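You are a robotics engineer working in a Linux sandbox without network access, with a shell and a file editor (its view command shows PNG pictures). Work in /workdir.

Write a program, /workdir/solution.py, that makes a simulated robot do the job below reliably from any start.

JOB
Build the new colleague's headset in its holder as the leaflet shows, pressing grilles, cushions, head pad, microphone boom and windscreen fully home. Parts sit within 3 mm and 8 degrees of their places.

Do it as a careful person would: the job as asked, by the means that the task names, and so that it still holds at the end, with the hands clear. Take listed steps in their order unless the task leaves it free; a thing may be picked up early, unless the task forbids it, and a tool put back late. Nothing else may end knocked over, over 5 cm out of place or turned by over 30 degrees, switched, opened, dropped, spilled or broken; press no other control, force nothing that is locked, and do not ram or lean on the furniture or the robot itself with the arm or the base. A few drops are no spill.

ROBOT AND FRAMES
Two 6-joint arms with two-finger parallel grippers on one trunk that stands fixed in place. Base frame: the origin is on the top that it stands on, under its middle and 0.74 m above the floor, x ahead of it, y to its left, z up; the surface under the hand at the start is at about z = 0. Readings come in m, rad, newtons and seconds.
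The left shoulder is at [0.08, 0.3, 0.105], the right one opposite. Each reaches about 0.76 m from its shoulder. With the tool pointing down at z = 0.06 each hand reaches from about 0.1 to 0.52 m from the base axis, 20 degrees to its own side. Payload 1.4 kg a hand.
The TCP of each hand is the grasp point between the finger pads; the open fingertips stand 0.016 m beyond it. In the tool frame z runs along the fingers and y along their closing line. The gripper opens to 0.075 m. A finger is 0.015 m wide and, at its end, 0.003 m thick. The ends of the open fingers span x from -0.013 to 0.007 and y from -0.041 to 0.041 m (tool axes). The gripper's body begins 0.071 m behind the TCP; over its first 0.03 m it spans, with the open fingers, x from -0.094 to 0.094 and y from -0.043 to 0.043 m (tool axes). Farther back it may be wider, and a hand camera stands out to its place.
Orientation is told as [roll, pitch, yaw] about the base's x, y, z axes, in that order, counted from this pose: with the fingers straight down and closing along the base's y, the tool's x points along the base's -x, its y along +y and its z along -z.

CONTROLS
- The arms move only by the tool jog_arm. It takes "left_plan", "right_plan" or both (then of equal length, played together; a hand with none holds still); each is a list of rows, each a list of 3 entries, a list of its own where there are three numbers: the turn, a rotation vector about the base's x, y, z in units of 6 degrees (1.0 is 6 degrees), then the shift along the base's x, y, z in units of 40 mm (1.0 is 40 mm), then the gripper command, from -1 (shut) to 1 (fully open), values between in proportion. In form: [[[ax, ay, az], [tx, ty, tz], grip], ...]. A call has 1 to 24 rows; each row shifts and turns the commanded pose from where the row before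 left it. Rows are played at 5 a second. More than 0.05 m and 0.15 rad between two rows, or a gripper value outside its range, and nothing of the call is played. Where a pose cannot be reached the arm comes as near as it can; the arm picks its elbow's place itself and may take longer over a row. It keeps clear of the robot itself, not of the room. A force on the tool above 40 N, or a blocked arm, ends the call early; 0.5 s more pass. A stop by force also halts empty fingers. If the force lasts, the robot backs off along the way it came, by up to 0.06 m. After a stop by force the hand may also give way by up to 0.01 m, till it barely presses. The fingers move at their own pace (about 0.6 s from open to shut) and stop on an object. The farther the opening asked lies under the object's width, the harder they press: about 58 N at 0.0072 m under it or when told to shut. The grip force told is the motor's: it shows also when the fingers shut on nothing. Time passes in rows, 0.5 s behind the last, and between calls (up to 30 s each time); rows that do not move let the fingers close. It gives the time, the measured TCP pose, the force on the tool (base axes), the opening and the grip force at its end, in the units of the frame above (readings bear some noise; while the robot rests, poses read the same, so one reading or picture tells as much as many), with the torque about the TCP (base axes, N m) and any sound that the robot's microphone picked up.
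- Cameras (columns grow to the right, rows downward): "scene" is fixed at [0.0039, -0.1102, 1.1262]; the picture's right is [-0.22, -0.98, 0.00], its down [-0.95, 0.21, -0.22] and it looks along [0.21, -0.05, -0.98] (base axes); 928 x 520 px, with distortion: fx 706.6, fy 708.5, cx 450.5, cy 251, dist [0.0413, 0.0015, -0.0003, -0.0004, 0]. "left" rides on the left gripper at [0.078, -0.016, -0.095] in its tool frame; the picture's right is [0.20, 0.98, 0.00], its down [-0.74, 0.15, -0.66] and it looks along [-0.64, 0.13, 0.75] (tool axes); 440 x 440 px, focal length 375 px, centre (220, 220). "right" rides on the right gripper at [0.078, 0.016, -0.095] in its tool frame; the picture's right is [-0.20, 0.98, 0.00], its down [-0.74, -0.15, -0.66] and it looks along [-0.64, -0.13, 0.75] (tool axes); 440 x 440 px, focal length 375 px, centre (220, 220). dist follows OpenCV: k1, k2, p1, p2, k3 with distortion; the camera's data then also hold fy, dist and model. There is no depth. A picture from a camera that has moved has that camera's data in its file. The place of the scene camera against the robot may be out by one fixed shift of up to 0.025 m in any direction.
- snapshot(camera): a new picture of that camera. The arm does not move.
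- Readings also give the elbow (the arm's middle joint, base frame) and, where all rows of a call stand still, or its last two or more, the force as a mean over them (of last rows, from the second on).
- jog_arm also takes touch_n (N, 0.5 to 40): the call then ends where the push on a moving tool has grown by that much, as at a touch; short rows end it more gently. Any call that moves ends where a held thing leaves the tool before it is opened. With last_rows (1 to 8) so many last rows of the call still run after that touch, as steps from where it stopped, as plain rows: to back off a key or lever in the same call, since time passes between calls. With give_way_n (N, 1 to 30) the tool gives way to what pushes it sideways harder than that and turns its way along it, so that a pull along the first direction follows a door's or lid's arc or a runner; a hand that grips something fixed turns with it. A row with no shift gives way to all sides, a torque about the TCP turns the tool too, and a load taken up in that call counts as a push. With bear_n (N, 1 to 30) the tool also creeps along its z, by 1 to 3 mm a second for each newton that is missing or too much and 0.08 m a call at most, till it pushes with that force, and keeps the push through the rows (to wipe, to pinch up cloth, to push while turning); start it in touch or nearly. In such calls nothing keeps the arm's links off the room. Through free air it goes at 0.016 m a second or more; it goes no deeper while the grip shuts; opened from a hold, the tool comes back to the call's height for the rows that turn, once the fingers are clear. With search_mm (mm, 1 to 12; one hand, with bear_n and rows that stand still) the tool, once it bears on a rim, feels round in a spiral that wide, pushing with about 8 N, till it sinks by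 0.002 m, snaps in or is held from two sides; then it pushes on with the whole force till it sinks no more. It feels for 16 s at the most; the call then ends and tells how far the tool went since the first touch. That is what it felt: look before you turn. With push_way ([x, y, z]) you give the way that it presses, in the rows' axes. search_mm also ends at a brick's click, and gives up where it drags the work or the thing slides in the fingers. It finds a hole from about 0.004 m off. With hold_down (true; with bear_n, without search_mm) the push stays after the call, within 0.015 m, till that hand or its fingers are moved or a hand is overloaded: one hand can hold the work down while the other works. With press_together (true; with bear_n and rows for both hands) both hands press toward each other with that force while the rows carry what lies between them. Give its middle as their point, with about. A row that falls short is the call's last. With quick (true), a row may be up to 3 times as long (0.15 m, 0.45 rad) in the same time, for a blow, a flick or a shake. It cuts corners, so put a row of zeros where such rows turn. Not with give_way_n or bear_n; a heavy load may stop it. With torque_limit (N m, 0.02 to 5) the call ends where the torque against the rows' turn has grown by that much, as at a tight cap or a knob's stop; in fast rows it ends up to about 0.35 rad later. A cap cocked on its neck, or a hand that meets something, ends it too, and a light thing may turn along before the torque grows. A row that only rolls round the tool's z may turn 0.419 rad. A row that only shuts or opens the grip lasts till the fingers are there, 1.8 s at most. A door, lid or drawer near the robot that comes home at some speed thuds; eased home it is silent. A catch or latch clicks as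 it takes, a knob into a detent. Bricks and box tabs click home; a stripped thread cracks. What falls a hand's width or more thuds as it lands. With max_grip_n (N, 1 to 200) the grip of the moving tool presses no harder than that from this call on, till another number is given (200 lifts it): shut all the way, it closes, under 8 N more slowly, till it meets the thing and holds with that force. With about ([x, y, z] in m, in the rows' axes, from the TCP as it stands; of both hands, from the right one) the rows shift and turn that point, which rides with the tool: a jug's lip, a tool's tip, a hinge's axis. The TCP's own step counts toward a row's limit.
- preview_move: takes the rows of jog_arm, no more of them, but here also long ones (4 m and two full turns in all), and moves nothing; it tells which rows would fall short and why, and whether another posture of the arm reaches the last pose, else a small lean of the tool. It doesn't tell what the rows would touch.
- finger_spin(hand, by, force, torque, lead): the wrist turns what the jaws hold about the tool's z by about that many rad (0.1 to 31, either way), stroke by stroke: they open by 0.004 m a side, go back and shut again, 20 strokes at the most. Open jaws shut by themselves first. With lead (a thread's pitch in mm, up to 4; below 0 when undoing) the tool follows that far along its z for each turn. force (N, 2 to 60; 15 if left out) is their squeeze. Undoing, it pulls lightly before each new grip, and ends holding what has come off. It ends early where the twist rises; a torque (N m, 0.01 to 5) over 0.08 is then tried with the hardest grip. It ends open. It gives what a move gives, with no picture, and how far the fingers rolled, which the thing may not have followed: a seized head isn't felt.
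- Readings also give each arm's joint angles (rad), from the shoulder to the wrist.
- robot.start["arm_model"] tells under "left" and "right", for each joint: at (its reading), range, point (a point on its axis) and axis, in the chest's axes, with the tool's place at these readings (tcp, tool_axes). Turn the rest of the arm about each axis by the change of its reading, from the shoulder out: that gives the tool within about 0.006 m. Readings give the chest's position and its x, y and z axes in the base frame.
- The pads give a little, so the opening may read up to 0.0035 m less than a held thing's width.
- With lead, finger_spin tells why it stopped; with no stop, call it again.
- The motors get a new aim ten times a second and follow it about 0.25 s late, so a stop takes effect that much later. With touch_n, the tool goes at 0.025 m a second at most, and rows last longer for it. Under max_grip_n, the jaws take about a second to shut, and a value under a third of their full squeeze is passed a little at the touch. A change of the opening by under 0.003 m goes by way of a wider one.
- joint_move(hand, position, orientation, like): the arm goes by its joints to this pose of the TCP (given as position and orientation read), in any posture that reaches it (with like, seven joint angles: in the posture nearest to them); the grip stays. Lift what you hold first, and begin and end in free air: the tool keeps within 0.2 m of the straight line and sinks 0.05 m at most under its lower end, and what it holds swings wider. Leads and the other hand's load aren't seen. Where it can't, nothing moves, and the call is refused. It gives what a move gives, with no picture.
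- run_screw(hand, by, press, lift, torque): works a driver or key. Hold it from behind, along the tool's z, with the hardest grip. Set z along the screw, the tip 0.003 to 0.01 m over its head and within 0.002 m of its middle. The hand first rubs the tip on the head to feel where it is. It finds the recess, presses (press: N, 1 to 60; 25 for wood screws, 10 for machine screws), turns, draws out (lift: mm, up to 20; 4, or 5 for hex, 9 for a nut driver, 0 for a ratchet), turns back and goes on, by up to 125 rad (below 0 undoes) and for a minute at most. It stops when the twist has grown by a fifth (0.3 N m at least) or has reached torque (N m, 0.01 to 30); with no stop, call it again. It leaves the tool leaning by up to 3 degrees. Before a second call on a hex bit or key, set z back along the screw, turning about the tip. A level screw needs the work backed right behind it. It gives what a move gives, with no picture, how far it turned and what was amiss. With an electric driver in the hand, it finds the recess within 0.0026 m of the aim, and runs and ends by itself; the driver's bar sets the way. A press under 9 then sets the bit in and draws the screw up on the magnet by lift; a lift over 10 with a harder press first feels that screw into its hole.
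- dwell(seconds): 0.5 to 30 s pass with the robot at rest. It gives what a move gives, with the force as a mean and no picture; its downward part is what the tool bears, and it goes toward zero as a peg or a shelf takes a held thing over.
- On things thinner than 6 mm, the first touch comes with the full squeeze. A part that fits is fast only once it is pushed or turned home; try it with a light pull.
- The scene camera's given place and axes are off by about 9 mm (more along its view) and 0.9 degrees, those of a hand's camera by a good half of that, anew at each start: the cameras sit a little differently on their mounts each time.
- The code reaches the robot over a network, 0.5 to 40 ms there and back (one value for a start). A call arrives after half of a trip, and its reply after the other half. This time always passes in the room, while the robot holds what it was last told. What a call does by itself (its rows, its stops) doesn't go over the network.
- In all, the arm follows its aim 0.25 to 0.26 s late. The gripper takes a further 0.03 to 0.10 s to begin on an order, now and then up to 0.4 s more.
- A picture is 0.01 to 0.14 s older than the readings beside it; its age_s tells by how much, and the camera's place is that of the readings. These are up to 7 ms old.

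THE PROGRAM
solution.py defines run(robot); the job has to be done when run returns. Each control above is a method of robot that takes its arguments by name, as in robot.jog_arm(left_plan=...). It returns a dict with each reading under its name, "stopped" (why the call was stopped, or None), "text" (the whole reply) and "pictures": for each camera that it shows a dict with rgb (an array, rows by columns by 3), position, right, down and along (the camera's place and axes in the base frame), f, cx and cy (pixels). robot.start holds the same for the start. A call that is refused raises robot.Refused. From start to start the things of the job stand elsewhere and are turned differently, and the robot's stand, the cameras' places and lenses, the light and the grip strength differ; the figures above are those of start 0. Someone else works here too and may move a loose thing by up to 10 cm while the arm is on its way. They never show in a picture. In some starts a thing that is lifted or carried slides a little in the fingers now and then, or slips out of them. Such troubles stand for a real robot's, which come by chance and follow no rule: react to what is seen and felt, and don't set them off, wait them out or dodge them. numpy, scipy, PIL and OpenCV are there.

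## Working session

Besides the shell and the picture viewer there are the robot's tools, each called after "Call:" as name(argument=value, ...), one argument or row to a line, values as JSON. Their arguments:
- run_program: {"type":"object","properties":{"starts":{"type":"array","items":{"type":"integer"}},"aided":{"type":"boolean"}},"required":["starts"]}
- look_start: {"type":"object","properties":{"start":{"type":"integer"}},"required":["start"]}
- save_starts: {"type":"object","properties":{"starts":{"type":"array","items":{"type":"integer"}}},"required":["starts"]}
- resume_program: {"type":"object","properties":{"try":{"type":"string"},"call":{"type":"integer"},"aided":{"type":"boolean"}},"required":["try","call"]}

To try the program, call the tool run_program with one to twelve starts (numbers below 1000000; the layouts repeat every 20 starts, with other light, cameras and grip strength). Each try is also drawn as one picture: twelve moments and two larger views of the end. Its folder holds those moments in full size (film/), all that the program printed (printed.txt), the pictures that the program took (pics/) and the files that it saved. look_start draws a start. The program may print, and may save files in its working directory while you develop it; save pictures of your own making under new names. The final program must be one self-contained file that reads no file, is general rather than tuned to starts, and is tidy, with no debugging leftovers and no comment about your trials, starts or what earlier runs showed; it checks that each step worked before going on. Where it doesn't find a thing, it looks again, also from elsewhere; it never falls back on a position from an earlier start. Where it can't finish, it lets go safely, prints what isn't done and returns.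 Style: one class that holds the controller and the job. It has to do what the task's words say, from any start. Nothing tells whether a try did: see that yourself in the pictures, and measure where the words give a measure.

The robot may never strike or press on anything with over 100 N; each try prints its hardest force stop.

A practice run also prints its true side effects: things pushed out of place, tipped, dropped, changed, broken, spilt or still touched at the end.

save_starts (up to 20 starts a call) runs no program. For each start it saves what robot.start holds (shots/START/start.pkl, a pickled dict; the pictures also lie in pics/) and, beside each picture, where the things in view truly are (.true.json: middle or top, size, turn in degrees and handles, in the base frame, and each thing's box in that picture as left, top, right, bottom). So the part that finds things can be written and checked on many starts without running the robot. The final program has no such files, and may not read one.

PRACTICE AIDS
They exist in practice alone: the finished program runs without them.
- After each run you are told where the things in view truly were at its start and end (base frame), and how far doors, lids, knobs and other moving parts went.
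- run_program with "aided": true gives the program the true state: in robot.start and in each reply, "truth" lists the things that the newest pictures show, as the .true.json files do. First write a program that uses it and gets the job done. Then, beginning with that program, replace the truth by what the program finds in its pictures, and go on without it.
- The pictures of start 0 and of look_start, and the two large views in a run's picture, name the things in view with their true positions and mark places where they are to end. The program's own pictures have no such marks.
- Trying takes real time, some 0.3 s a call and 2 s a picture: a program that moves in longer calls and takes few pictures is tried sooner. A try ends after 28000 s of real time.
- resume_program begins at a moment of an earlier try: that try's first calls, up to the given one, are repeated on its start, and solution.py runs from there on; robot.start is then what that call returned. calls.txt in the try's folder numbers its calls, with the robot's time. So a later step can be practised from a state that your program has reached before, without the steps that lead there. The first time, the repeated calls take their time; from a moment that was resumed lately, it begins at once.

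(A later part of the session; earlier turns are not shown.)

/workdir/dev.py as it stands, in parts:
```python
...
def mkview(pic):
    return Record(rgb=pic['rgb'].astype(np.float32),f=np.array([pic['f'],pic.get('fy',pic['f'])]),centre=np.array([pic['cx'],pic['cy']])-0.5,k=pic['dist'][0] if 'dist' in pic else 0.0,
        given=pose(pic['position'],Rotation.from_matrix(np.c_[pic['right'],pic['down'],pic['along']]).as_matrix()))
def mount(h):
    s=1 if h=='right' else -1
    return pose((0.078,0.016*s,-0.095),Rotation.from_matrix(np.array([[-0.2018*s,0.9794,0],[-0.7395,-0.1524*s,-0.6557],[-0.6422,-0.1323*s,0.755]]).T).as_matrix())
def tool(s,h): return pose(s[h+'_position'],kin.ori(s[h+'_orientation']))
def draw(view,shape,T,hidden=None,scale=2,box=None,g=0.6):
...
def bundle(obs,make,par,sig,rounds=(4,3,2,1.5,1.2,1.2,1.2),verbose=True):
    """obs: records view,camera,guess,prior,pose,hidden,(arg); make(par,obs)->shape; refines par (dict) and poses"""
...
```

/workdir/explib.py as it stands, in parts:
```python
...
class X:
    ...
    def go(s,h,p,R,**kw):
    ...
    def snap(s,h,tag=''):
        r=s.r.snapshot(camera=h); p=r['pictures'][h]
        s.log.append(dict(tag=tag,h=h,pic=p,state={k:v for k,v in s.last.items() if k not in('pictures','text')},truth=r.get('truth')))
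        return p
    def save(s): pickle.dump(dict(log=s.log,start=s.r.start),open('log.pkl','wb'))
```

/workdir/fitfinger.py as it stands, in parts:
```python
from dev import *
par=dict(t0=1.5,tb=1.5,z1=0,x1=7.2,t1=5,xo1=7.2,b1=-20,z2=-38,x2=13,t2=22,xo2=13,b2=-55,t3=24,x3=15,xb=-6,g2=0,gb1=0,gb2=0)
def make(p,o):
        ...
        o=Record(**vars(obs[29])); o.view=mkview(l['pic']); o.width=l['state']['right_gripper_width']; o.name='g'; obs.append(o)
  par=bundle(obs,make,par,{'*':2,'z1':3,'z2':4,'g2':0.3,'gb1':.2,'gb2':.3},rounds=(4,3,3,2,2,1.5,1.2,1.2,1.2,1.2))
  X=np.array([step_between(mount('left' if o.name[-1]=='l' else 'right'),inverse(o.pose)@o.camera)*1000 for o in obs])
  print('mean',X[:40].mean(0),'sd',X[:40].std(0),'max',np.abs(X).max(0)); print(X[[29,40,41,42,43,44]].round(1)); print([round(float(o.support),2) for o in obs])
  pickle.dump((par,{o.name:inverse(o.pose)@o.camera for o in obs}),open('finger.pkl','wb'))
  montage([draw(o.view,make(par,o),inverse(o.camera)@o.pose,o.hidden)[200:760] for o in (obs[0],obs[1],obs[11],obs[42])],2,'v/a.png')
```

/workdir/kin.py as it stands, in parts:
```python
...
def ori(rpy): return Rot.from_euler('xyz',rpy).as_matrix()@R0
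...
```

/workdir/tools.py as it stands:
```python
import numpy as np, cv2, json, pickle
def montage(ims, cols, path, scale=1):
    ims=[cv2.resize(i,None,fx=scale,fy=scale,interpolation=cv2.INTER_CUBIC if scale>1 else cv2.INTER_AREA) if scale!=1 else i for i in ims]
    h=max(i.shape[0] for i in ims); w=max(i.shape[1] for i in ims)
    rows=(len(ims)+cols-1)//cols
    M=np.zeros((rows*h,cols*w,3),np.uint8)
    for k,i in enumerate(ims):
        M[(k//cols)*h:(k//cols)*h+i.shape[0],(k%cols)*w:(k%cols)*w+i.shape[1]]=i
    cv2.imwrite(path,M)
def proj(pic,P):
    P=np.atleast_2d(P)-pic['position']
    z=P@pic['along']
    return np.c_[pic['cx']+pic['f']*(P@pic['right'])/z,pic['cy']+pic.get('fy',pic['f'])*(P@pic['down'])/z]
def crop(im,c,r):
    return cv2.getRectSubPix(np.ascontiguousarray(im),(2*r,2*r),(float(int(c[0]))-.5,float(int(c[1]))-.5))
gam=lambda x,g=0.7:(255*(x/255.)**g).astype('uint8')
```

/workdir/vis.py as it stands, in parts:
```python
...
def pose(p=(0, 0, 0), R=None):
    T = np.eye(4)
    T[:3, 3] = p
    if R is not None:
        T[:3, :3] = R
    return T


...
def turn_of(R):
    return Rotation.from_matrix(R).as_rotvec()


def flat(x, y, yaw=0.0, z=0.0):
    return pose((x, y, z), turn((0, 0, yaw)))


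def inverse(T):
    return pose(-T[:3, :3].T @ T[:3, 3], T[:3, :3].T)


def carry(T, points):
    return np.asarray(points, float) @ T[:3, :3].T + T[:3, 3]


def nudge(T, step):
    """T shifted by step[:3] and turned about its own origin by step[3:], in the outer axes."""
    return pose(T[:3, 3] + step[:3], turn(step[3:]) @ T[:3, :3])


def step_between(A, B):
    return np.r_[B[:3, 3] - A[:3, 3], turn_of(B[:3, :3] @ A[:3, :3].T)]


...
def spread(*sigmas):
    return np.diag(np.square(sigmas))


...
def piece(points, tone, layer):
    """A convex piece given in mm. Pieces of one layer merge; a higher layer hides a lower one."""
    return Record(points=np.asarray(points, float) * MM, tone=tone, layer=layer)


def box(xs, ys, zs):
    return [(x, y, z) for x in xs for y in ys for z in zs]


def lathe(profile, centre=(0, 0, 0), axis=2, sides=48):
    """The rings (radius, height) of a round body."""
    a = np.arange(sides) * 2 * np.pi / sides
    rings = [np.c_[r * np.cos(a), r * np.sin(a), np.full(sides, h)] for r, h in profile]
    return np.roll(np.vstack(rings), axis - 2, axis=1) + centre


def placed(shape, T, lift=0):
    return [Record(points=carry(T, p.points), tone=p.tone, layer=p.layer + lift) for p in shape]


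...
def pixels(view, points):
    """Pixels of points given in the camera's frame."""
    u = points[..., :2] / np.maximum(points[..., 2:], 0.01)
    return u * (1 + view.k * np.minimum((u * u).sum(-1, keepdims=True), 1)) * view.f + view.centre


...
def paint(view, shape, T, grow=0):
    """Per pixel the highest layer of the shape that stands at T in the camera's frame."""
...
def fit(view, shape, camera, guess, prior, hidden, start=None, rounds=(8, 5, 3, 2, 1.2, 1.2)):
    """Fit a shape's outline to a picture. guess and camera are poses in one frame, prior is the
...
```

View /workdir/v/a.png

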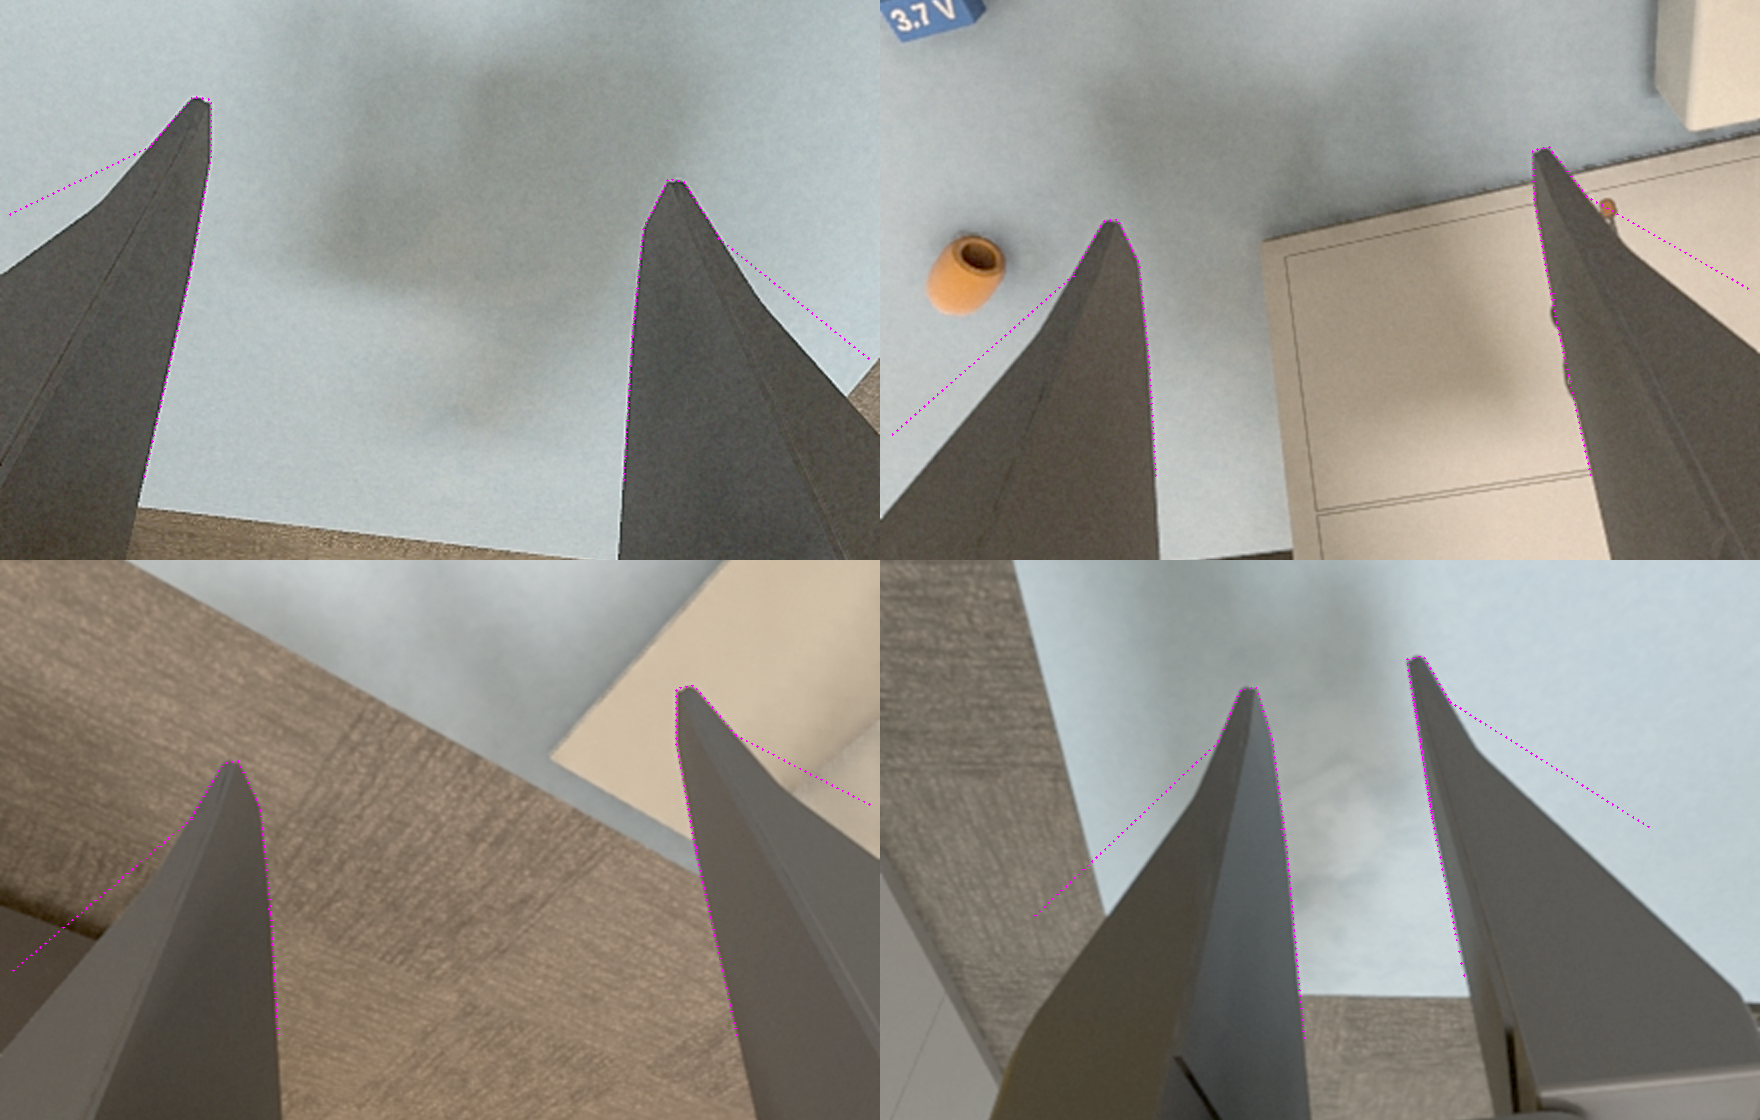

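```bash
cd /workdir; rm -f v/a.png; python3 - <<'E'
s=open('fitfinger.py').read()
s=s.replace("par=dict(t0=1.5,tb=1.5,z1=0,x1=7.2,t1=5,xo1=7.2,b1=-20,z2=-38,x2=13,t2=22,xo2=13,b2=-55,t3=24,x3=15,xb=-6,g2=0,gb1=0,gb2=0)","par=dict(t0=2.7,tb=1.5,z1=-8,x1=8,t1=6.7,xo1=7.5,b1=-27,z2=-38,x2=13,t2=17,xo2=13,b2=-53,t3=21,x3=15,xb=-5.5,g2=1,gb1=0,gb2=1.5)")
s=s.replace("{'*':2,'z1':3,'z2':4,'g2':0.3,'gb1':.2,'gb2':.3},rounds=(4,","{'*':2,'z1':3,'z2':0,'g2':0,'gb1':.2,'gb2':.5,'x1':0,'x2':0,'t3':0,'x3':0,'tb':0,'xo2':0.5},rounds=(8,6,4,")
s=s.replace("print([round(float(o.support),2) for o in obs])","print(min(o.support for o in obs[:40]))").replace("[200:760] for o in (obs[0],obs[1],obs[11],obs[42])],2,'v/a.png')","[260:720] for o in (obs[0],obs[42])],2,'v/a.png')")
open('fitfinger.py','w').write(s)
E
python3 fitfinger.py
cat > fitholder.py <<'E'
from dev import *
import fitfinger
FP,MOUNTS=pickle.load(open('finger.pkl','rb'))
def fingers(width): return fitfinger.make(FP,Record(width=width))
par=dict(R=29,zb=45,Rn=23.5,zn=52,sw=7.5,sx=-45,sz0=31,sz1=45,px0=-35,px1=170,py=92,pz=30,pz0=0,bt=2,bz=50,bz0=30,bev=1.5)
B=[(35,58),(53,70),(77,77),(103,80.5),(118,77.5),(131,70),(143,58),(151,43),(153.5,28)]
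for i,(a,b) in enumerate(B): par[f'bx{i}']=a; par[f'by{i}']=b
def make(p,o=None):
    e=p['bev']
    out=[piece(box((p['px0'],p['px1']),(-p['py']+e,p['py']-e),(p['pz0'],p['pz']-e))+box((p['px0']+e,p['px1']-e),(-p['py'],p['py']),(p['pz0'],p['pz']-e))+box((p['px0']+e,p['px1']-e),(-p['py']+e,p['py']-e),(p['pz'],)),'warm',1)]
    for s in (-1,1):
        out.append(piece(lathe([(p['R'],30),(p['R'],p['zb'])],(0,50*s,0)),'dark',2))
        out.append(piece(lathe([(p['Rn'],44),(p['Rn'],p['zn'])],(0,50*s,0)),'dark',2))
    out.append(piece(box((p['sx'],-25),(50-p['sw'],50+p['sw']),(p['sz0'],p['sz1'])),'dark',2))
    c=np.array([(p[f'bx{i}'],p[f'by{i}']) for i in range(len(B))]); c=np.r_[c,c[::-1]*(1,-1)]
    for a,b in zip(c,c[1:]):
        n=np.array([b[1]-a[1],a[0]-b[0]]); n*=p['bt']/np.hypot(*n)
        out.append(piece([(*(q+k*n),z) for q in (a,b) for k in (-1,1) for z in (p['bz0'],p['bz'])],'dark',2))
    return out
if __name__=='__main__':
  D=pickle.load(open('runs/004_start0/log.pkl','rb')); L=D['log']; PO=pickle.load(open('poses0.pkl','rb'))
  obs=[]; M=MOUNTS['0r']; print(step_between(mount('right'),M)*1000)
  for k,l in enumerate(L):
    v=mkview(l['pic']); hid=paint(v,fingers(.075),inverse(M),3); G=flat(0.2755,-0.1)
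    obs.append(Record(view=v,camera=pose(*PO[k]),guess=G,pose=G,prior=spread(.002,.002,.002,.005,.005,.005),hidden=hid,state=l['state']))
  par=bundle(obs,make,par,{'*':2,'px1':6,'py':4,'px0':4,'bev':0,'bz0':0.5,'pz':0.5,**{f'bx{i}':1 for i in range(4)}},rounds=(10,8,6,4,3,3,2,2,1.5,1.2,1.2,1.2,1.2))
  print([round(float(o.support),2) for o in obs])
  pickle.dump((par,[(o.state,inverse(o.pose)@o.camera,o.information,o.pose) for o in obs]),open('holder.pkl','wb'))
  montage([draw(o.view,make(par,o),inverse(o.camera)@o.pose,o.hidden) for o in (obs[7],obs[16])],2,'v/b.png')
E
python3 fitholder.py; python3 -c "
from tools import *
cv2.imwrite('v/a.png',np.vstack([cv2.imread('v/a.png'),cv2.imread('v/b.png')]))"
```

```text
support 0.86 t0=2.88(0.07) z1=-11.38(0.23) t1=6.65(0.12) xo1=7.26(0.19) b1=-27.46(0.28) t2=15.84(0.29) xo2=8.97(0.28) b2=-51.09(1.00) xb=-5.97(0.18) gb1=0.26(0.08) gb2=2.09(0.19)
mean [ 0.17  -0.369  0.073  1.703 -4.897 -0.694] sd [4.544 2.847 5.368 7.946 5.209 4.324] max [ 9.99   8.258 12.682 15.764 16.411 10.237]
[[-4.8 -4.7  1.3 -6.6 -8.   3.8]
 [-5.4 -4.6  0.7 -6.7 -2.2  5. ]
 [-6.3 -4.7  0.8 -8.3  3.3  5. ]
 [-6.9 -4.9  0.8 -9.2  6.9  5.1]
 [-8.9 -6.1  3.7 -8.   9.2 -5.8]
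 [-2.3 -3.5 -4.1  2.4  7.  -0.4]]
0.6971848852536848
[ 5.56  -0.212  3.392 -7.02   7.837 -0.474]
support 0.73 R=28.68(0.04) zb=43.17(0.21) Rn=26.08(0.16) zn=47.56(0.26) sw=7.49(0.10) sx=-46.48(0.15) sz0=29.57(0.25) sz1=42.04(0.34) px0=-35.94(0.07) px1=166.96(0.40) py=99.55(0.09) pz=28.40(0.19) pz0=-0.08(0.18) bt=2.34(0.04) bz=49.19(0.18) bz0=28.52(0.19) bx0=35.67(0.18) by0=58.33(0.13) bx1=53.40(0.37) by1=68.71(0.18) bx2=77.27(0.42) by2=76.81(0.13) bx3=102.93(0.47) by3=79.88(0.11) bx4=117.58(0.55) by4=77.39(0.21) bx5=131.38(0.52) by5=70.18(0.37) bx6=143.06(0.53) by6=57.97(0.65) bx7=149.83(0.38) by7=42.83(0.92) bx8=151.41(0.24) by8=28.19(1.40)
[0.69, 0.7, 0.68, 0.74, 0.68, 0.74, 0.71, 0.73, 0.73, 0.72, 0.7, 0.76, 0.75, 0.64, 0.76, 0.77, 0.73, 0.76, 0.76, 0.76, 0.74]
```

View /workdir/v/a.png

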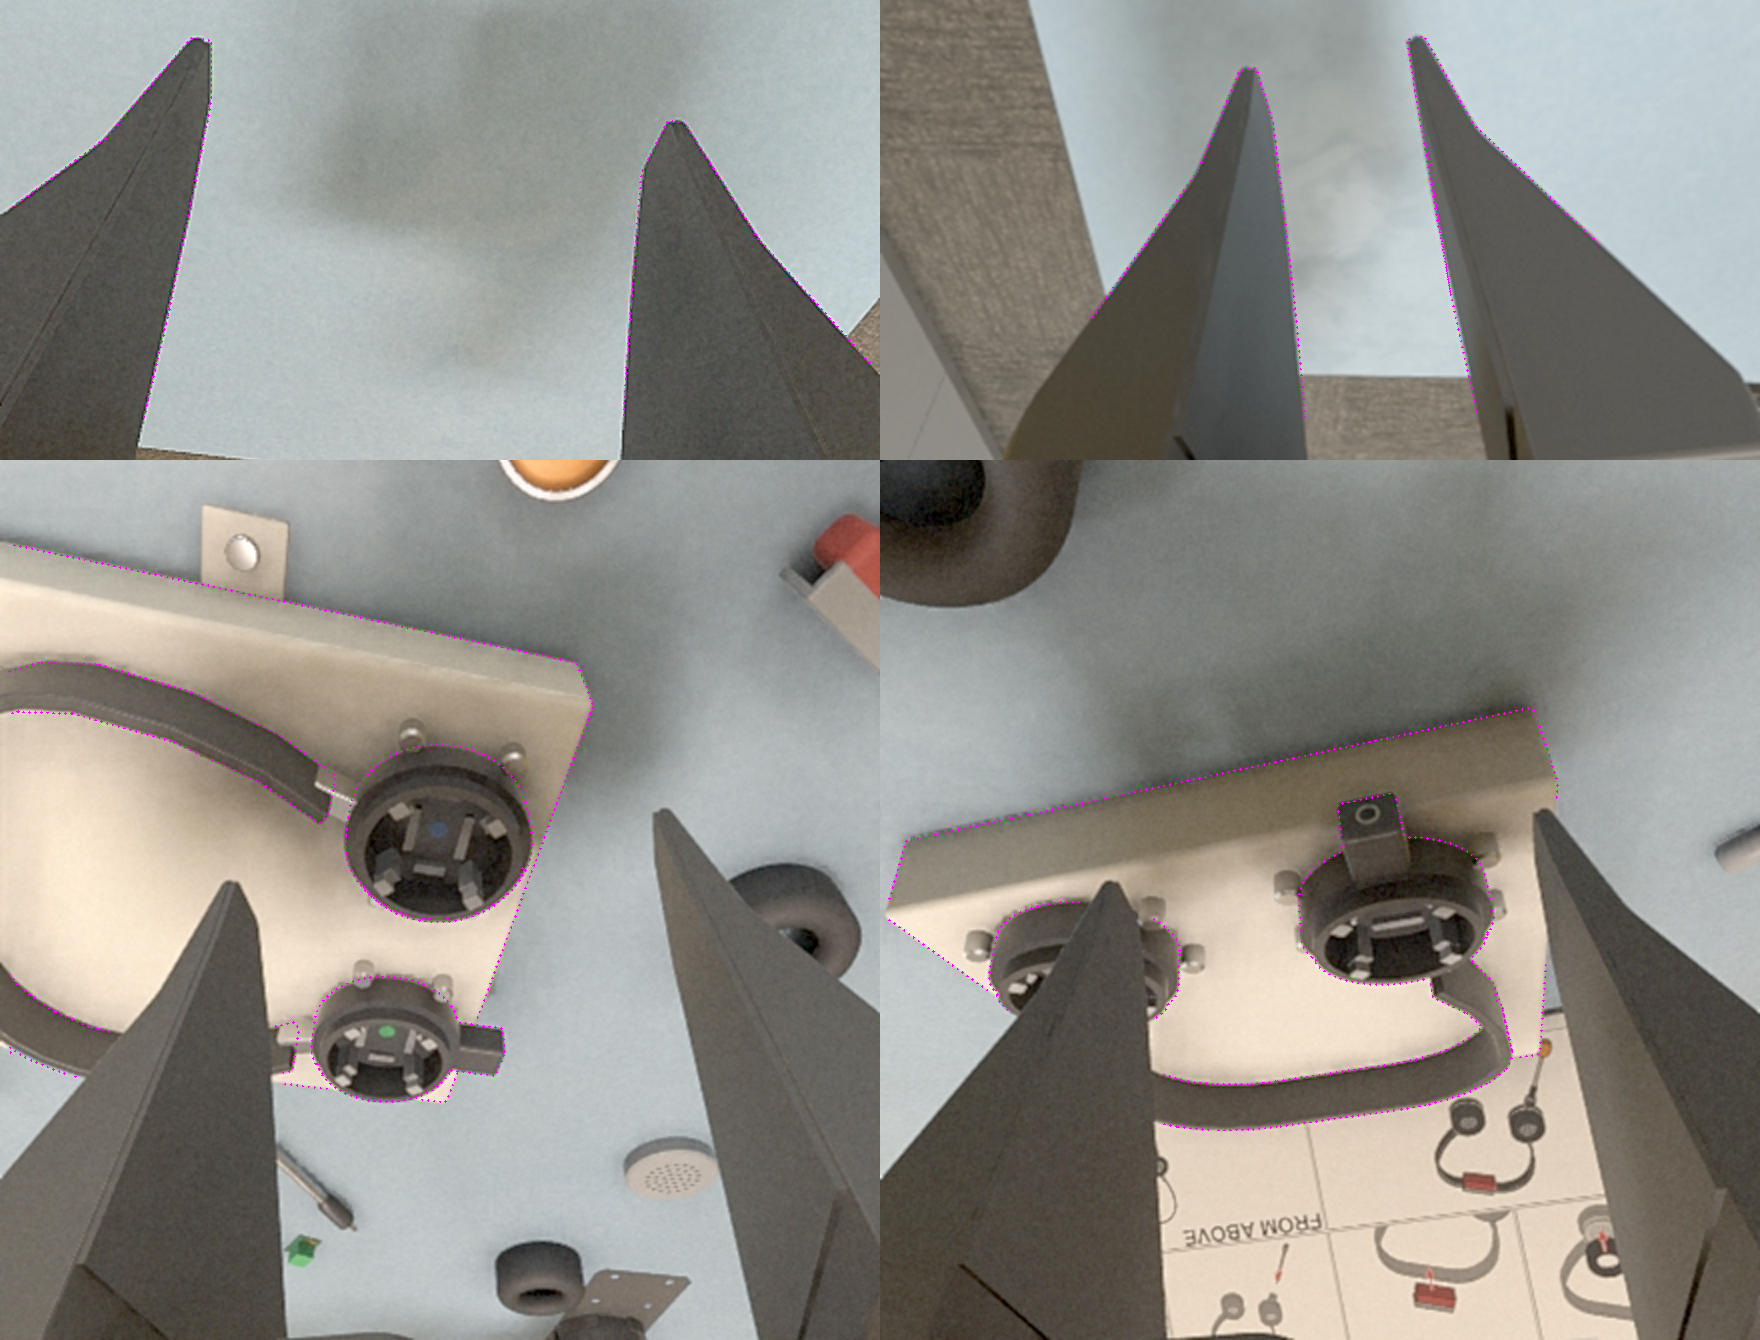

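```bash
cd /workdir; rm -f v/a.png v/b.png; cat > solution.py <<'E'
import sys; sys.path.insert(0,'/workdir')
from explib import *
def run(robot):
    x=X(robot)
    x.go('left',[0.3,0.25,0.11],ori([0,0.1,-0.3]))
    x.go('right',[0.22,-0.5,0.11],ori([0,0.1,-0.8]))
    for g in (1,0.35,-0.2,-0.65,-1):
        row=[[[0,0,0],[0,0,0],g]]*4
        x.last=robot.jog_arm(left_plan=row,right_plan=row); x.snap('left','g'); x.snap('right','g')
    x.save()
E
```

```text
(no output)
```

Call:
run_program(
  starts=[0,11,18],
)

```text
start 0: the program ran to its end; ended at 11 s after 17 calls; force stops 0; side effects: none; picture: runs/008_start0/film.png
truly, at the start (base frame, m): radio board middle [0.294, 0.209, 0.006], turned 70.0 degrees; headset battery middle [0.373, -0.406, 0.006], turned 91.0 degrees; speaker middle [0.373, 0.339, 0.006], turned 99.0 degrees; speaker middle [0.272, -0.261, 0.006], turned 34.0 degrees; speaker grille middle [0.101, 0.068, 0.005], turned 65.0 degrees; ear cushion middle [0.139, 0.199, 0.013], turned -45.0 degrees; speaker grille middle [0.243, -0.574, 0.005], turned -105.0 degrees; ear cushion middle [0.135, -0.112, 0.013], turned -117.0 degrees; head pad middle [0.168, -0.237, 0.012], turned -25.0 degrees; microphone boom middle [0.302, 0.12, 0.006], turned 36.0 degrees; foam windscreen middle [0.467, -0.447, 0.011], turned 38.0 degrees; headset frame middle [0.334, -0.1, 0.041], turned -90.0 degrees; leaflet middle [0.567, -0.124, 0.133], turned -88.0 degrees
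truly, at the end (base frame, m): radio board middle [0.294, 0.209, 0.006], turned 70.0 degrees; headset battery middle [0.373, -0.406, 0.006], turned 91.0 degrees; speaker middle [0.373, 0.339, 0.006], turned 99.0 degrees; speaker middle [0.272, -0.261, 0.006], turned 34.0 degrees; speaker grille middle [0.101, 0.068, 0.005], turned 65.0 degrees; ear cushion middle [0.139, 0.199, 0.013], turned -45.0 degrees; speaker grille middle [0.243, -0.574, 0.005], turned -105.0 degrees; ear cushion middle [0.135, -0.112, 0.013], turned -117.0 degrees; head pad middle [0.168, -0.237, 0.012], turned -25.0 degrees; microphone boom middle [0.302, 0.12, 0.006], turned 36.0 degrees; foam windscreen middle [0.467, -0.447, 0.011], turned 38.0 degrees; headset frame middle [0.334, -0.1, 0.041], turned -90.0 degrees

start 11: the program ran to its end; ended at 11 s after 17 calls; force stops 0; side effects: none; picture: runs/008_start11/film.png
truly, at the start (base frame, m): radio board middle [0.151, -0.116, 0.006], turned -143.0 degrees; headset battery middle [0.188, -0.3, 0.006], turned 131.0 degrees; speaker middle [0.303, -0.037, 0.006], turned 48.0 degrees; speaker middle [0.355, -0.425, 0.006], turned 65.0 degrees; speaker grille middle [0.25, 0.177, 0.005], turned 153.0 degrees; ear cushion middle [0.113, 0.09, 0.013], turned 57.0 degrees; speaker grille middle [0.164, -0.593, 0.005], turned -121.0 degrees; ear cushion middle [0.237, -0.38, 0.013], turned -47.0 degrees; head pad middle [0.267, -0.49, 0.012], turned 121.0 degrees; microphone boom middle [0.327, 0.165, 0.006], turned 9.0 degrees; foam windscreen middle [0.51, -0.503, 0.011], turned 29.0 degrees
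truly, at the end (base frame, m): radio board middle [0.151, -0.116, 0.006], turned -143.0 degrees; headset battery middle [0.188, -0.3, 0.006], turned 131.0 degrees; speaker middle [0.303, -0.037, 0.006], turned 48.0 degrees; speaker middle [0.355, -0.425, 0.006], turned 65.0 degrees; speaker grille middle [0.25, 0.177, 0.005], turned 153.0 degrees; ear cushion middle [0.113, 0.09, 0.013], turned 57.0 degrees; speaker grille middle [0.164, -0.593, 0.005], turned -121.0 degrees; ear cushion middle [0.237, -0.38, 0.013], turned -47.0 degrees; head pad middle [0.267, -0.49, 0.012], turned 121.0 degrees; microphone boom middle [0.327, 0.165, 0.006], turned 9.0 degrees; foam windscreen middle [0.51, -0.503, 0.011], turned 29.0 degrees; headset frame middle [0.334, -0.2, 0.041], turned -90.0 degrees; leaflet middle [0.568, -0.23, 0.133], turned -89.0 degrees

start 18: the program ran to its end; ended at 11 s after 17 calls; force stops 0; side effects: none; picture: runs/008_start18/film.png
truly, at the start (base frame, m): radio board middle [0.353, 0.016, 0.006], turned 128.0 degrees; headset battery middle [0.255, -0.457, 0.006], turned -43.0 degrees; speaker middle [0.42, 0.016, 0.006], turned 30.0 degrees; speaker middle [0.183, -0.363, 0.006], turned -168.0 degrees; speaker grille middle [0.133, 0.118, 0.005], turned -68.0 degrees; ear cushion middle [0.329, 0.268, 0.013], turned 176.0 degrees; speaker grille middle [0.074, -0.479, 0.005], turned 174.0 degrees; ear cushion middle [0.288, -0.648, 0.013], turned 18.0 degrees; head pad middle [0.209, -0.533, 0.012], turned -113.0 degrees; microphone boom middle [0.255, -0.001, 0.006], turned 0.0 degrees; foam windscreen middle [0.424, -0.605, 0.011], turned 10.0 degrees; headset frame middle [0.334, -0.2, 0.041], turned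 -90.0 degrees
truly, at the end (base frame, m): radio board middle [0.353, 0.016, 0.006], turned 128.0 degrees; headset battery middle [0.255, -0.457, 0.006], turned -43.0 degrees; speaker middle [0.42, 0.016, 0.006], turned 30.0 degrees; speaker middle [0.183, -0.363, 0.006], turned -168.0 degrees; speaker grille middle [0.133, 0.118, 0.005], turned -68.0 degrees; ear cushion middle [0.329, 0.268, 0.013], turned 176.0 degrees; speaker grille middle [0.074, -0.479, 0.005], turned 174.0 degrees; head pad middle [0.209, -0.533, 0.012], turned -113.0 degrees; microphone boom middle [0.255, -0.001, 0.006], turned 0.0 degrees; foam windscreen middle [0.424, -0.605, 0.011], turned 10.0 degrees; headset frame middle [0.334, -0.2, 0.041], turned -90.0 degrees
```

```bash
cd /workdir; cat > fitfinger.py <<'E'
from dev import *
import glob
from scipy.optimize import least_squares
par=dict(t0=2.9,z1=-11.4,x1=7.5,t1=6.65,xo1=7.3,b1=-28,z2=-38,x2=10,t2=16,xo2=10,b2=-51,xb=-6,g2=1,gb1=0.2,gb2=2,g0=0,xt=6)
def make(p,o):
    out=[]
    for s in (-1,1):
        tip=[(6,p['g0'],16),(p['xb'],p['g0'],16),(p['xt'],p['t0'],16),(p['xb'],2,16)]
        mid=[(p['x1'],0,p['z1']),(p['xo1'],p['t1'],p['z1']),(p['b1'],p['gb1'],p['z1']),(p['b1'],3,p['z1'])]
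        top=[(p['x2'],p['g2'],p['z2']),(p['xo2'],p['t2'],p['z2']),(p['b2'],p['gb2'],p['z2']),(p['b2'],10,p['z2'])]
        root=[(14,0,-52),(14,21,-52),(-90,0,-52),(-90,10,-52)]
        for a,tone in ((tip+mid,'dark'),(mid+top,'dark'),(top+root,None)):
            out.append(piece((np.array(a)+(0,o.width*500,0))*(1,s,1),tone,1))
    return out
if __name__=='__main__':
  _,M=pickle.load(open('finger.pkl','rb')); obs=[]; hid=np.zeros((440,440),np.uint8); hid[340:]=1
  for f in sorted(glob.glob('runs/008*/log.pkl')):
    s=f.split('start')[1].split('/')[0]
    for l in pickle.load(open(f,'rb'))['log']:
        h=l['h']; obs.append(Record(view=mkview(l['pic']),h=h,name=s+h[0],width=l['state'][h+'_gripper_width']))
  names=sorted({o.name for o in obs}); keys=[k for k in par if k not in('z2','x2','g2')]
  # joint fit: one mount per (start, hand)
  for n in names:
    d=step_between(mount('left' if n[-1]=='l' else 'right'),M[n])
    for i in range(6): par[f'm{n}{i}']=d[i]*1000
  def mk(p,o):
    return placed(make(p,o),inverse(nudge(mount(o.h),np.array([p[f'm{o.name}{i}'] for i in range(6)])/1000)))
  for o in obs: o.camera=np.eye(4); o.guess=o.pose=np.eye(4); o.prior=spread(*[1e-6]*6); o.hidden=hid
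  sig={'*':2,'z2':0,'x2':0,'g2':0,'x1':0.7,'gb1':.3,'g0':.3,'xb':.3,'xt':.3,**{f'm{n}{i}':5 for n in names for i in range(6)}}
  par=bundle(obs,mk,par,sig,rounds=(6,4,3,2,1.5,1.2,1.2,1.2,1.2),verbose=False)
  print({k:round(float(v),2) for k,v in par.items() if k[0]!='m'})
  for n in names: print(n,np.array([par[f'm{n}{i}'] for i in range(6)]).round(1),[(o.width,round(float(o.support),2)) for o in obs if o.name==n])
  for n in names: M[n]=nudge(mount('left' if n[-1]=='l' else 'right'),np.array([par[f'm{n}{i}'] for i in range(6)])/1000)
  pickle.dump((par,M),open('finger.pkl','wb'))
  X=[]
  for s in range(20):
    st=pickle.load(open(f'shots/{s}/start.pkl','rb'))
    for h in ('left','right'):
        f=fit(mkview(st['pictures'][h]),make(par,Record(width=.075)),mount(h),np.eye(4),spread(.005,.005,.005,.01,.01,.01),hid,start=mount(h)@inverse(M[f'{s}{h[0]}']))
        X.append(step_between(mount(h),inverse(f.pose)@mount(h))*1000)
  print(np.mean(X,0),np.std(X,0))
E
time python3 fitfinger.py
```

```text
{'t0': 2.92, 'z1': -10.96, 'x1': 7.17, 't1': 7.6, 'xo1': 6.43, 'b1': -28.55, 'z2': -38.0, 'x2': 10.0, 't2': 18.53, 'xo2': 6.89, 'b2': -52.47, 'xb': -6.03, 'g2': 1.0, 'gb1': 0.71, 'gb2': 2.71, 'g0': 0.1, 'xt': 6.22}
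0l [ -4.3   1.2  10.4   0.9 -17.7   2.2] [(0.075, 0.93), (0.051, 0.93), (0.03, 0.92), (0.0129, 0.77), (0.0, 0.04)]
0r [ 6.1  0.1  3.3 -2.9  7.5 -2.3] [(0.075, 0.93), (0.051, 0.92), (0.03, 0.91), (0.0129, 0.73), (0.0, 0.06)]
11l [  4.8   3.9 -10.9   1.  -11.3  -5.7] [(0.075, 0.93), (0.051, 0.91), (0.03, 0.88), (0.0129, 0.78), (0.0, 0.09)]
11r [-2.4  2.4  1.1  8.9 -3.7  0.9] [(0.075, 0.92), (0.051, 0.91), (0.03, 0.77), (0.0129, 0.78), (0.0, 0.06)]
18l [-6.2  1.5  3.2  8.9 -5.3  1.4] [(0.0751, 0.94), (0.051, 0.93), (0.0299, 0.86), (0.0129, 0.7), (0.0, 0.02)]
18r [ 4.7 -1.7 -3.4  2.1 -5.  -6.6] [(0.0751, 0.9), (0.051, 0.81), (0.0299, 0.78), (0.0129, 0.65), (0.0, 0.03)]
[ 0.462 -0.407 -0.071  1.464 -4.461 -0.744] [4.73  3.047 5.323 4.456 4.27  3.724]
real	0m2.944s
user	0m3.031s
sys	0m0.084s
```

```bash
cd /workdir; python3 - <<'E'
s=open('fitholder.py').read()
s=s.replace("par=dict(R=29,zb=45,Rn=23.5,zn=52,","par=dict(R=29,zb=44,Rn=24.2,zn=51,Ri=21,pi=18.5,po=22,pw=2.5,zp=52,si=15.5,zs=46,rz=37,rw=3,gx=8.6,gy=12.6,bx=7,by=13,dz=33.3,ring=3.5,hz=37.5,pinr=3,pinx=15.5,piny=30,pinz=39,")
s=s.replace("    out.append(piece(box((p['sx']","""        out.append(piece(lathe([(p['Rn'],p['zn'])],(0,50*s,0)),'light',3))
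        out.append(piece(lathe([(p['Ri'],p['zn'])],(0,50*s,0)),'dark',4))
        cam=(inverse(o.pose)@o.camera)[:3,3]*1000
        def vis(P):
            P=np.mean(P,0); q=P+(cam-P)*(51-P[2])/(cam[2]-P[2]); return np.hypot(q[0],q[1]-50*s)<18
        for a in (1,3,5,7):
            T=flat(0,50*s,a*np.pi/4)
            out.append(piece(carry(T,box((p['pi'],p['po']),(-p['pw'],p['pw']),(p['zp'],))),'light',7))
            out.append(piece(carry(T,box((p['si'],p['pi']),(-p['pw'],p['pw']),(p['zs'],))),'light',6))
        X,Y=(p['gx'],p['gy']) if s>0 else (p['bx'],p['by'])
        for k in (-1,1):
            for P in (box((k*X,k*(X+p['rw'])),(50*s-8,50*s+8),(p['rz'],)),box((-5,5),(50*s+k*Y,50*s+k*(Y+p['rw'])),(p['rz'],))):
                out.append(piece(P,'light' if vis(P) else None,5))
        P=lathe([(3,p['dz'])],(0,50*s,0),sides=16); out.append(piece(P,('green' if s>0 else 'blue') if vis(P) else None,5))
    if cam[0]<-70: out.append(piece(lathe([(p['ring'],p['sx'])],(0,50,p['hz']),axis=0,sides=24),'light',3))
    out.append(piece(box((p['sx']""")
s=s.replace("'bz0':0.5,'pz':0.5,","'bz0':0,'pz':0,'pinr':0,'pinx':0,'piny':0,'pinz':0,")
s=s.replace("  par=bundle(obs,make,par,","""  old,st=pickle.load(open('holder.pkl','rb'))
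  for k in old:
    if k[:2] in('bx','by') and len(k)==3 or k in('py','px0','px1'): par[k]=old[k]
  for o,t in zip(obs,st): o.pose=o.camera@inverse(t[1])
  par=bundle(obs,make,par,""").replace("rounds=(10,8,6,4,3,3,2,2,1.5,1.2,1.2,1.2,1.2)","rounds=(4,3,3,2,2,1.5,1.2,1.2,1.2,1.2,1.2,1.2)")
s=s.replace("montage([draw(o.view,make(par,o),inverse(o.camera)@o.pose,o.hidden) for o in (obs[7],obs[16])],2,'v/b.png')","montage([crop(draw(o.view,make(par,o),inverse(o.camera)@o.pose,o.hidden,scale=4),4*pixels(o.view,carry(inverse(o.camera)@o.pose,(-.005,y,.04))),290) for o,y in ((obs[2],-.05),(obs[8],.05),(obs[16],.05))],3,'v/a.png')")
open('fitholder.py','w').write(s)
E
time python3 fitholder.py
```

```text
[ 6.092  0.105  3.291 -2.936  7.456 -2.269]
support 0.70 R=28.80(0.04) zb=44.33(0.20) Rn=25.49(0.03) zn=50.02(0.10) Ri=22.33(0.03) pi=18.38(0.05) po=22.58(0.05) pw=2.58(0.03) zp=50.02(0.11) si=15.93(0.05) zs=46.00(0.13) rz=36.82(0.12) rw=2.99(0.06) gx=8.35(0.06) gy=12.40(0.08) bx=6.89(0.05) by=12.94(0.08) dz=34.16(0.20) ring=2.98(0.20) hz=37.09(0.32) sw=7.50(0.10) sx=-46.56(0.13) sz0=31.13(0.24) sz1=43.55(0.30) px0=-35.98(0.06) px1=167.27(0.36) py=99.61(0.07) pz0=1.42(0.17) bt=2.32(0.03) bz=50.74(0.11) bx0=35.65(0.16) by0=58.33(0.12) bx1=53.60(0.38) by1=68.82(0.18) bx2=77.50(0.41) by2=76.89(0.12) bx3=102.96(0.50) by3=79.94(0.10) bx4=117.37(0.54) by4=77.63(0.21) bx5=131.80(0.63) by5=70.19(0.45) bx6=143.52(0.47) by6=57.78(0.62) bx7=150.14(0.32) by7=42.85(0.72) bx8=151.75(0.20) by8=28.87(0.76)
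[0.68, 0.7, 0.7, 0.71, 0.67, 0.7, 0.67, 0.67, 0.69, 0.68, 0.72, 0.7, 0.7, 0.66, 0.7, 0.69, 0.64, 0.69, 0.74, 0.74, 0.75]
real	0m14.060s
user	0m27.730s
sys	0m0.112s
```

View /workdir/v/a.png

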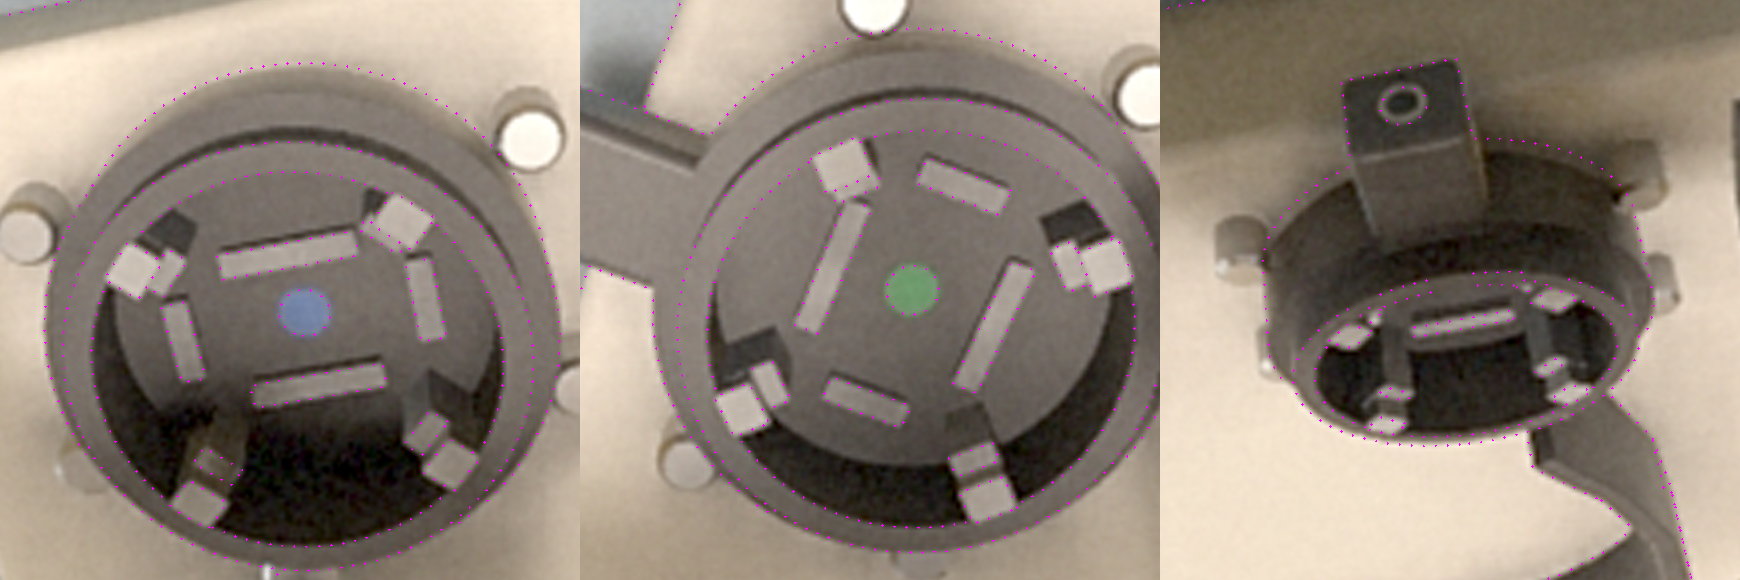

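```bash
cd /workdir; rm -f v/a.png
cat > t.py <<'E'
from dev import *
from scipy.optimize import least_squares
par,S=pickle.load(open('holder.pkl','rb')); _,M=pickle.load(open('finger.pkl','rb')); M=M['0r']
A=kin.Arm(pickle.load(open('shots/0/start.pkl','rb')),'right')
def model(s,x,mode):
    q=np.array(s['right_joint angles'])[kin.J]; T=tool(s,'right'); p,R,P,Ax=A.fk(q)
    d=x[:6].copy()
    if mode>=1:
        com=p-0.11*R[:,2]; tq=np.array([np.cross(com-P[i],[0,0,-1])@Ax[i] for i in range(6)]); d+=x[15:21]*tq
    p1,R1,_,_=A.fk(q+d); T=nudge(T,np.r_[p1-p,turn_of(R1@R.T)])
    T=inverse(flat(0.2755+x[12],-0.1+x[13],x[14]))@T@nudge(M,x[6:12])
    return T
def errs(x,mode):
    c=pose((0,0,0.15)); return np.array([step_between(model(s,x,mode)@c,C@c) for s,C,I,_ in S])
for mode in (0,1):
    f=lambda x:np.r_[(errs(x,mode)/np.r_[[5e-4]*3,[3e-3]*3]).ravel(),x[:6]/0.04,x[6:9]/0.002,x[9:12]/0.01,x[12:15]/0.01,x[15:]/0.1]
    r=least_squares(f,np.zeros(21)); print((r.x*1000).round(1)); e=errs(r.x,mode)*1000; print('rms',e.std(0))
print(e.round(1)[::2])
E
python3 t.py
```

```text
[ 3.3  5.4  0.7  6.2  2.1 29.6 -0.7 -0.  -1.2  0.3 -2.   1.8  1.9  1.  -0.3  0.   0.   0.   0.   0.   0. ]
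rms [0.577 0.406 0.448 1.958 2.718 2.367]
[  2.8  -8.4   8.   10.1   2.8  29.   -0.2   0.   -1.1   0.    4.2   1.8   1.4   0.2  -0.2   0.   33.7 -25.6 142.7 125.4  -3. ]
rms [0.447 0.258 0.25  1.81  2.258 2.182]
[[-0.1 -0.4  0.5  1.7  3.4  1.2]
 [ 0.1  0.3 -0.3 -0.6 -3.4  0.7]
 [ 0.1 -0.3 -0.2  2.7 -2.1 -0.8]
 [ 0.4  0.2 -0.4  0.7  3.  -2.2]
 [-0.6 -0.   0.  -0.5 -1.2  2.1]
 [ 0.4  0.2 -0.3 -1.1 -3.4  0.4]
 [-0.7 -0.1  0.1 -3.  -0.7  2.4]
 [-0.1  0.2  0.2 -0.9 -3.5  2.3]
 [-0.4 -0.3  0.2  1.1  1.4 -2.4]
 [-0.   0.2  0.2  0.4 -2.2  1.2]
 [-1.  -0.2 -0.3  3.   2.   0.3]]
```

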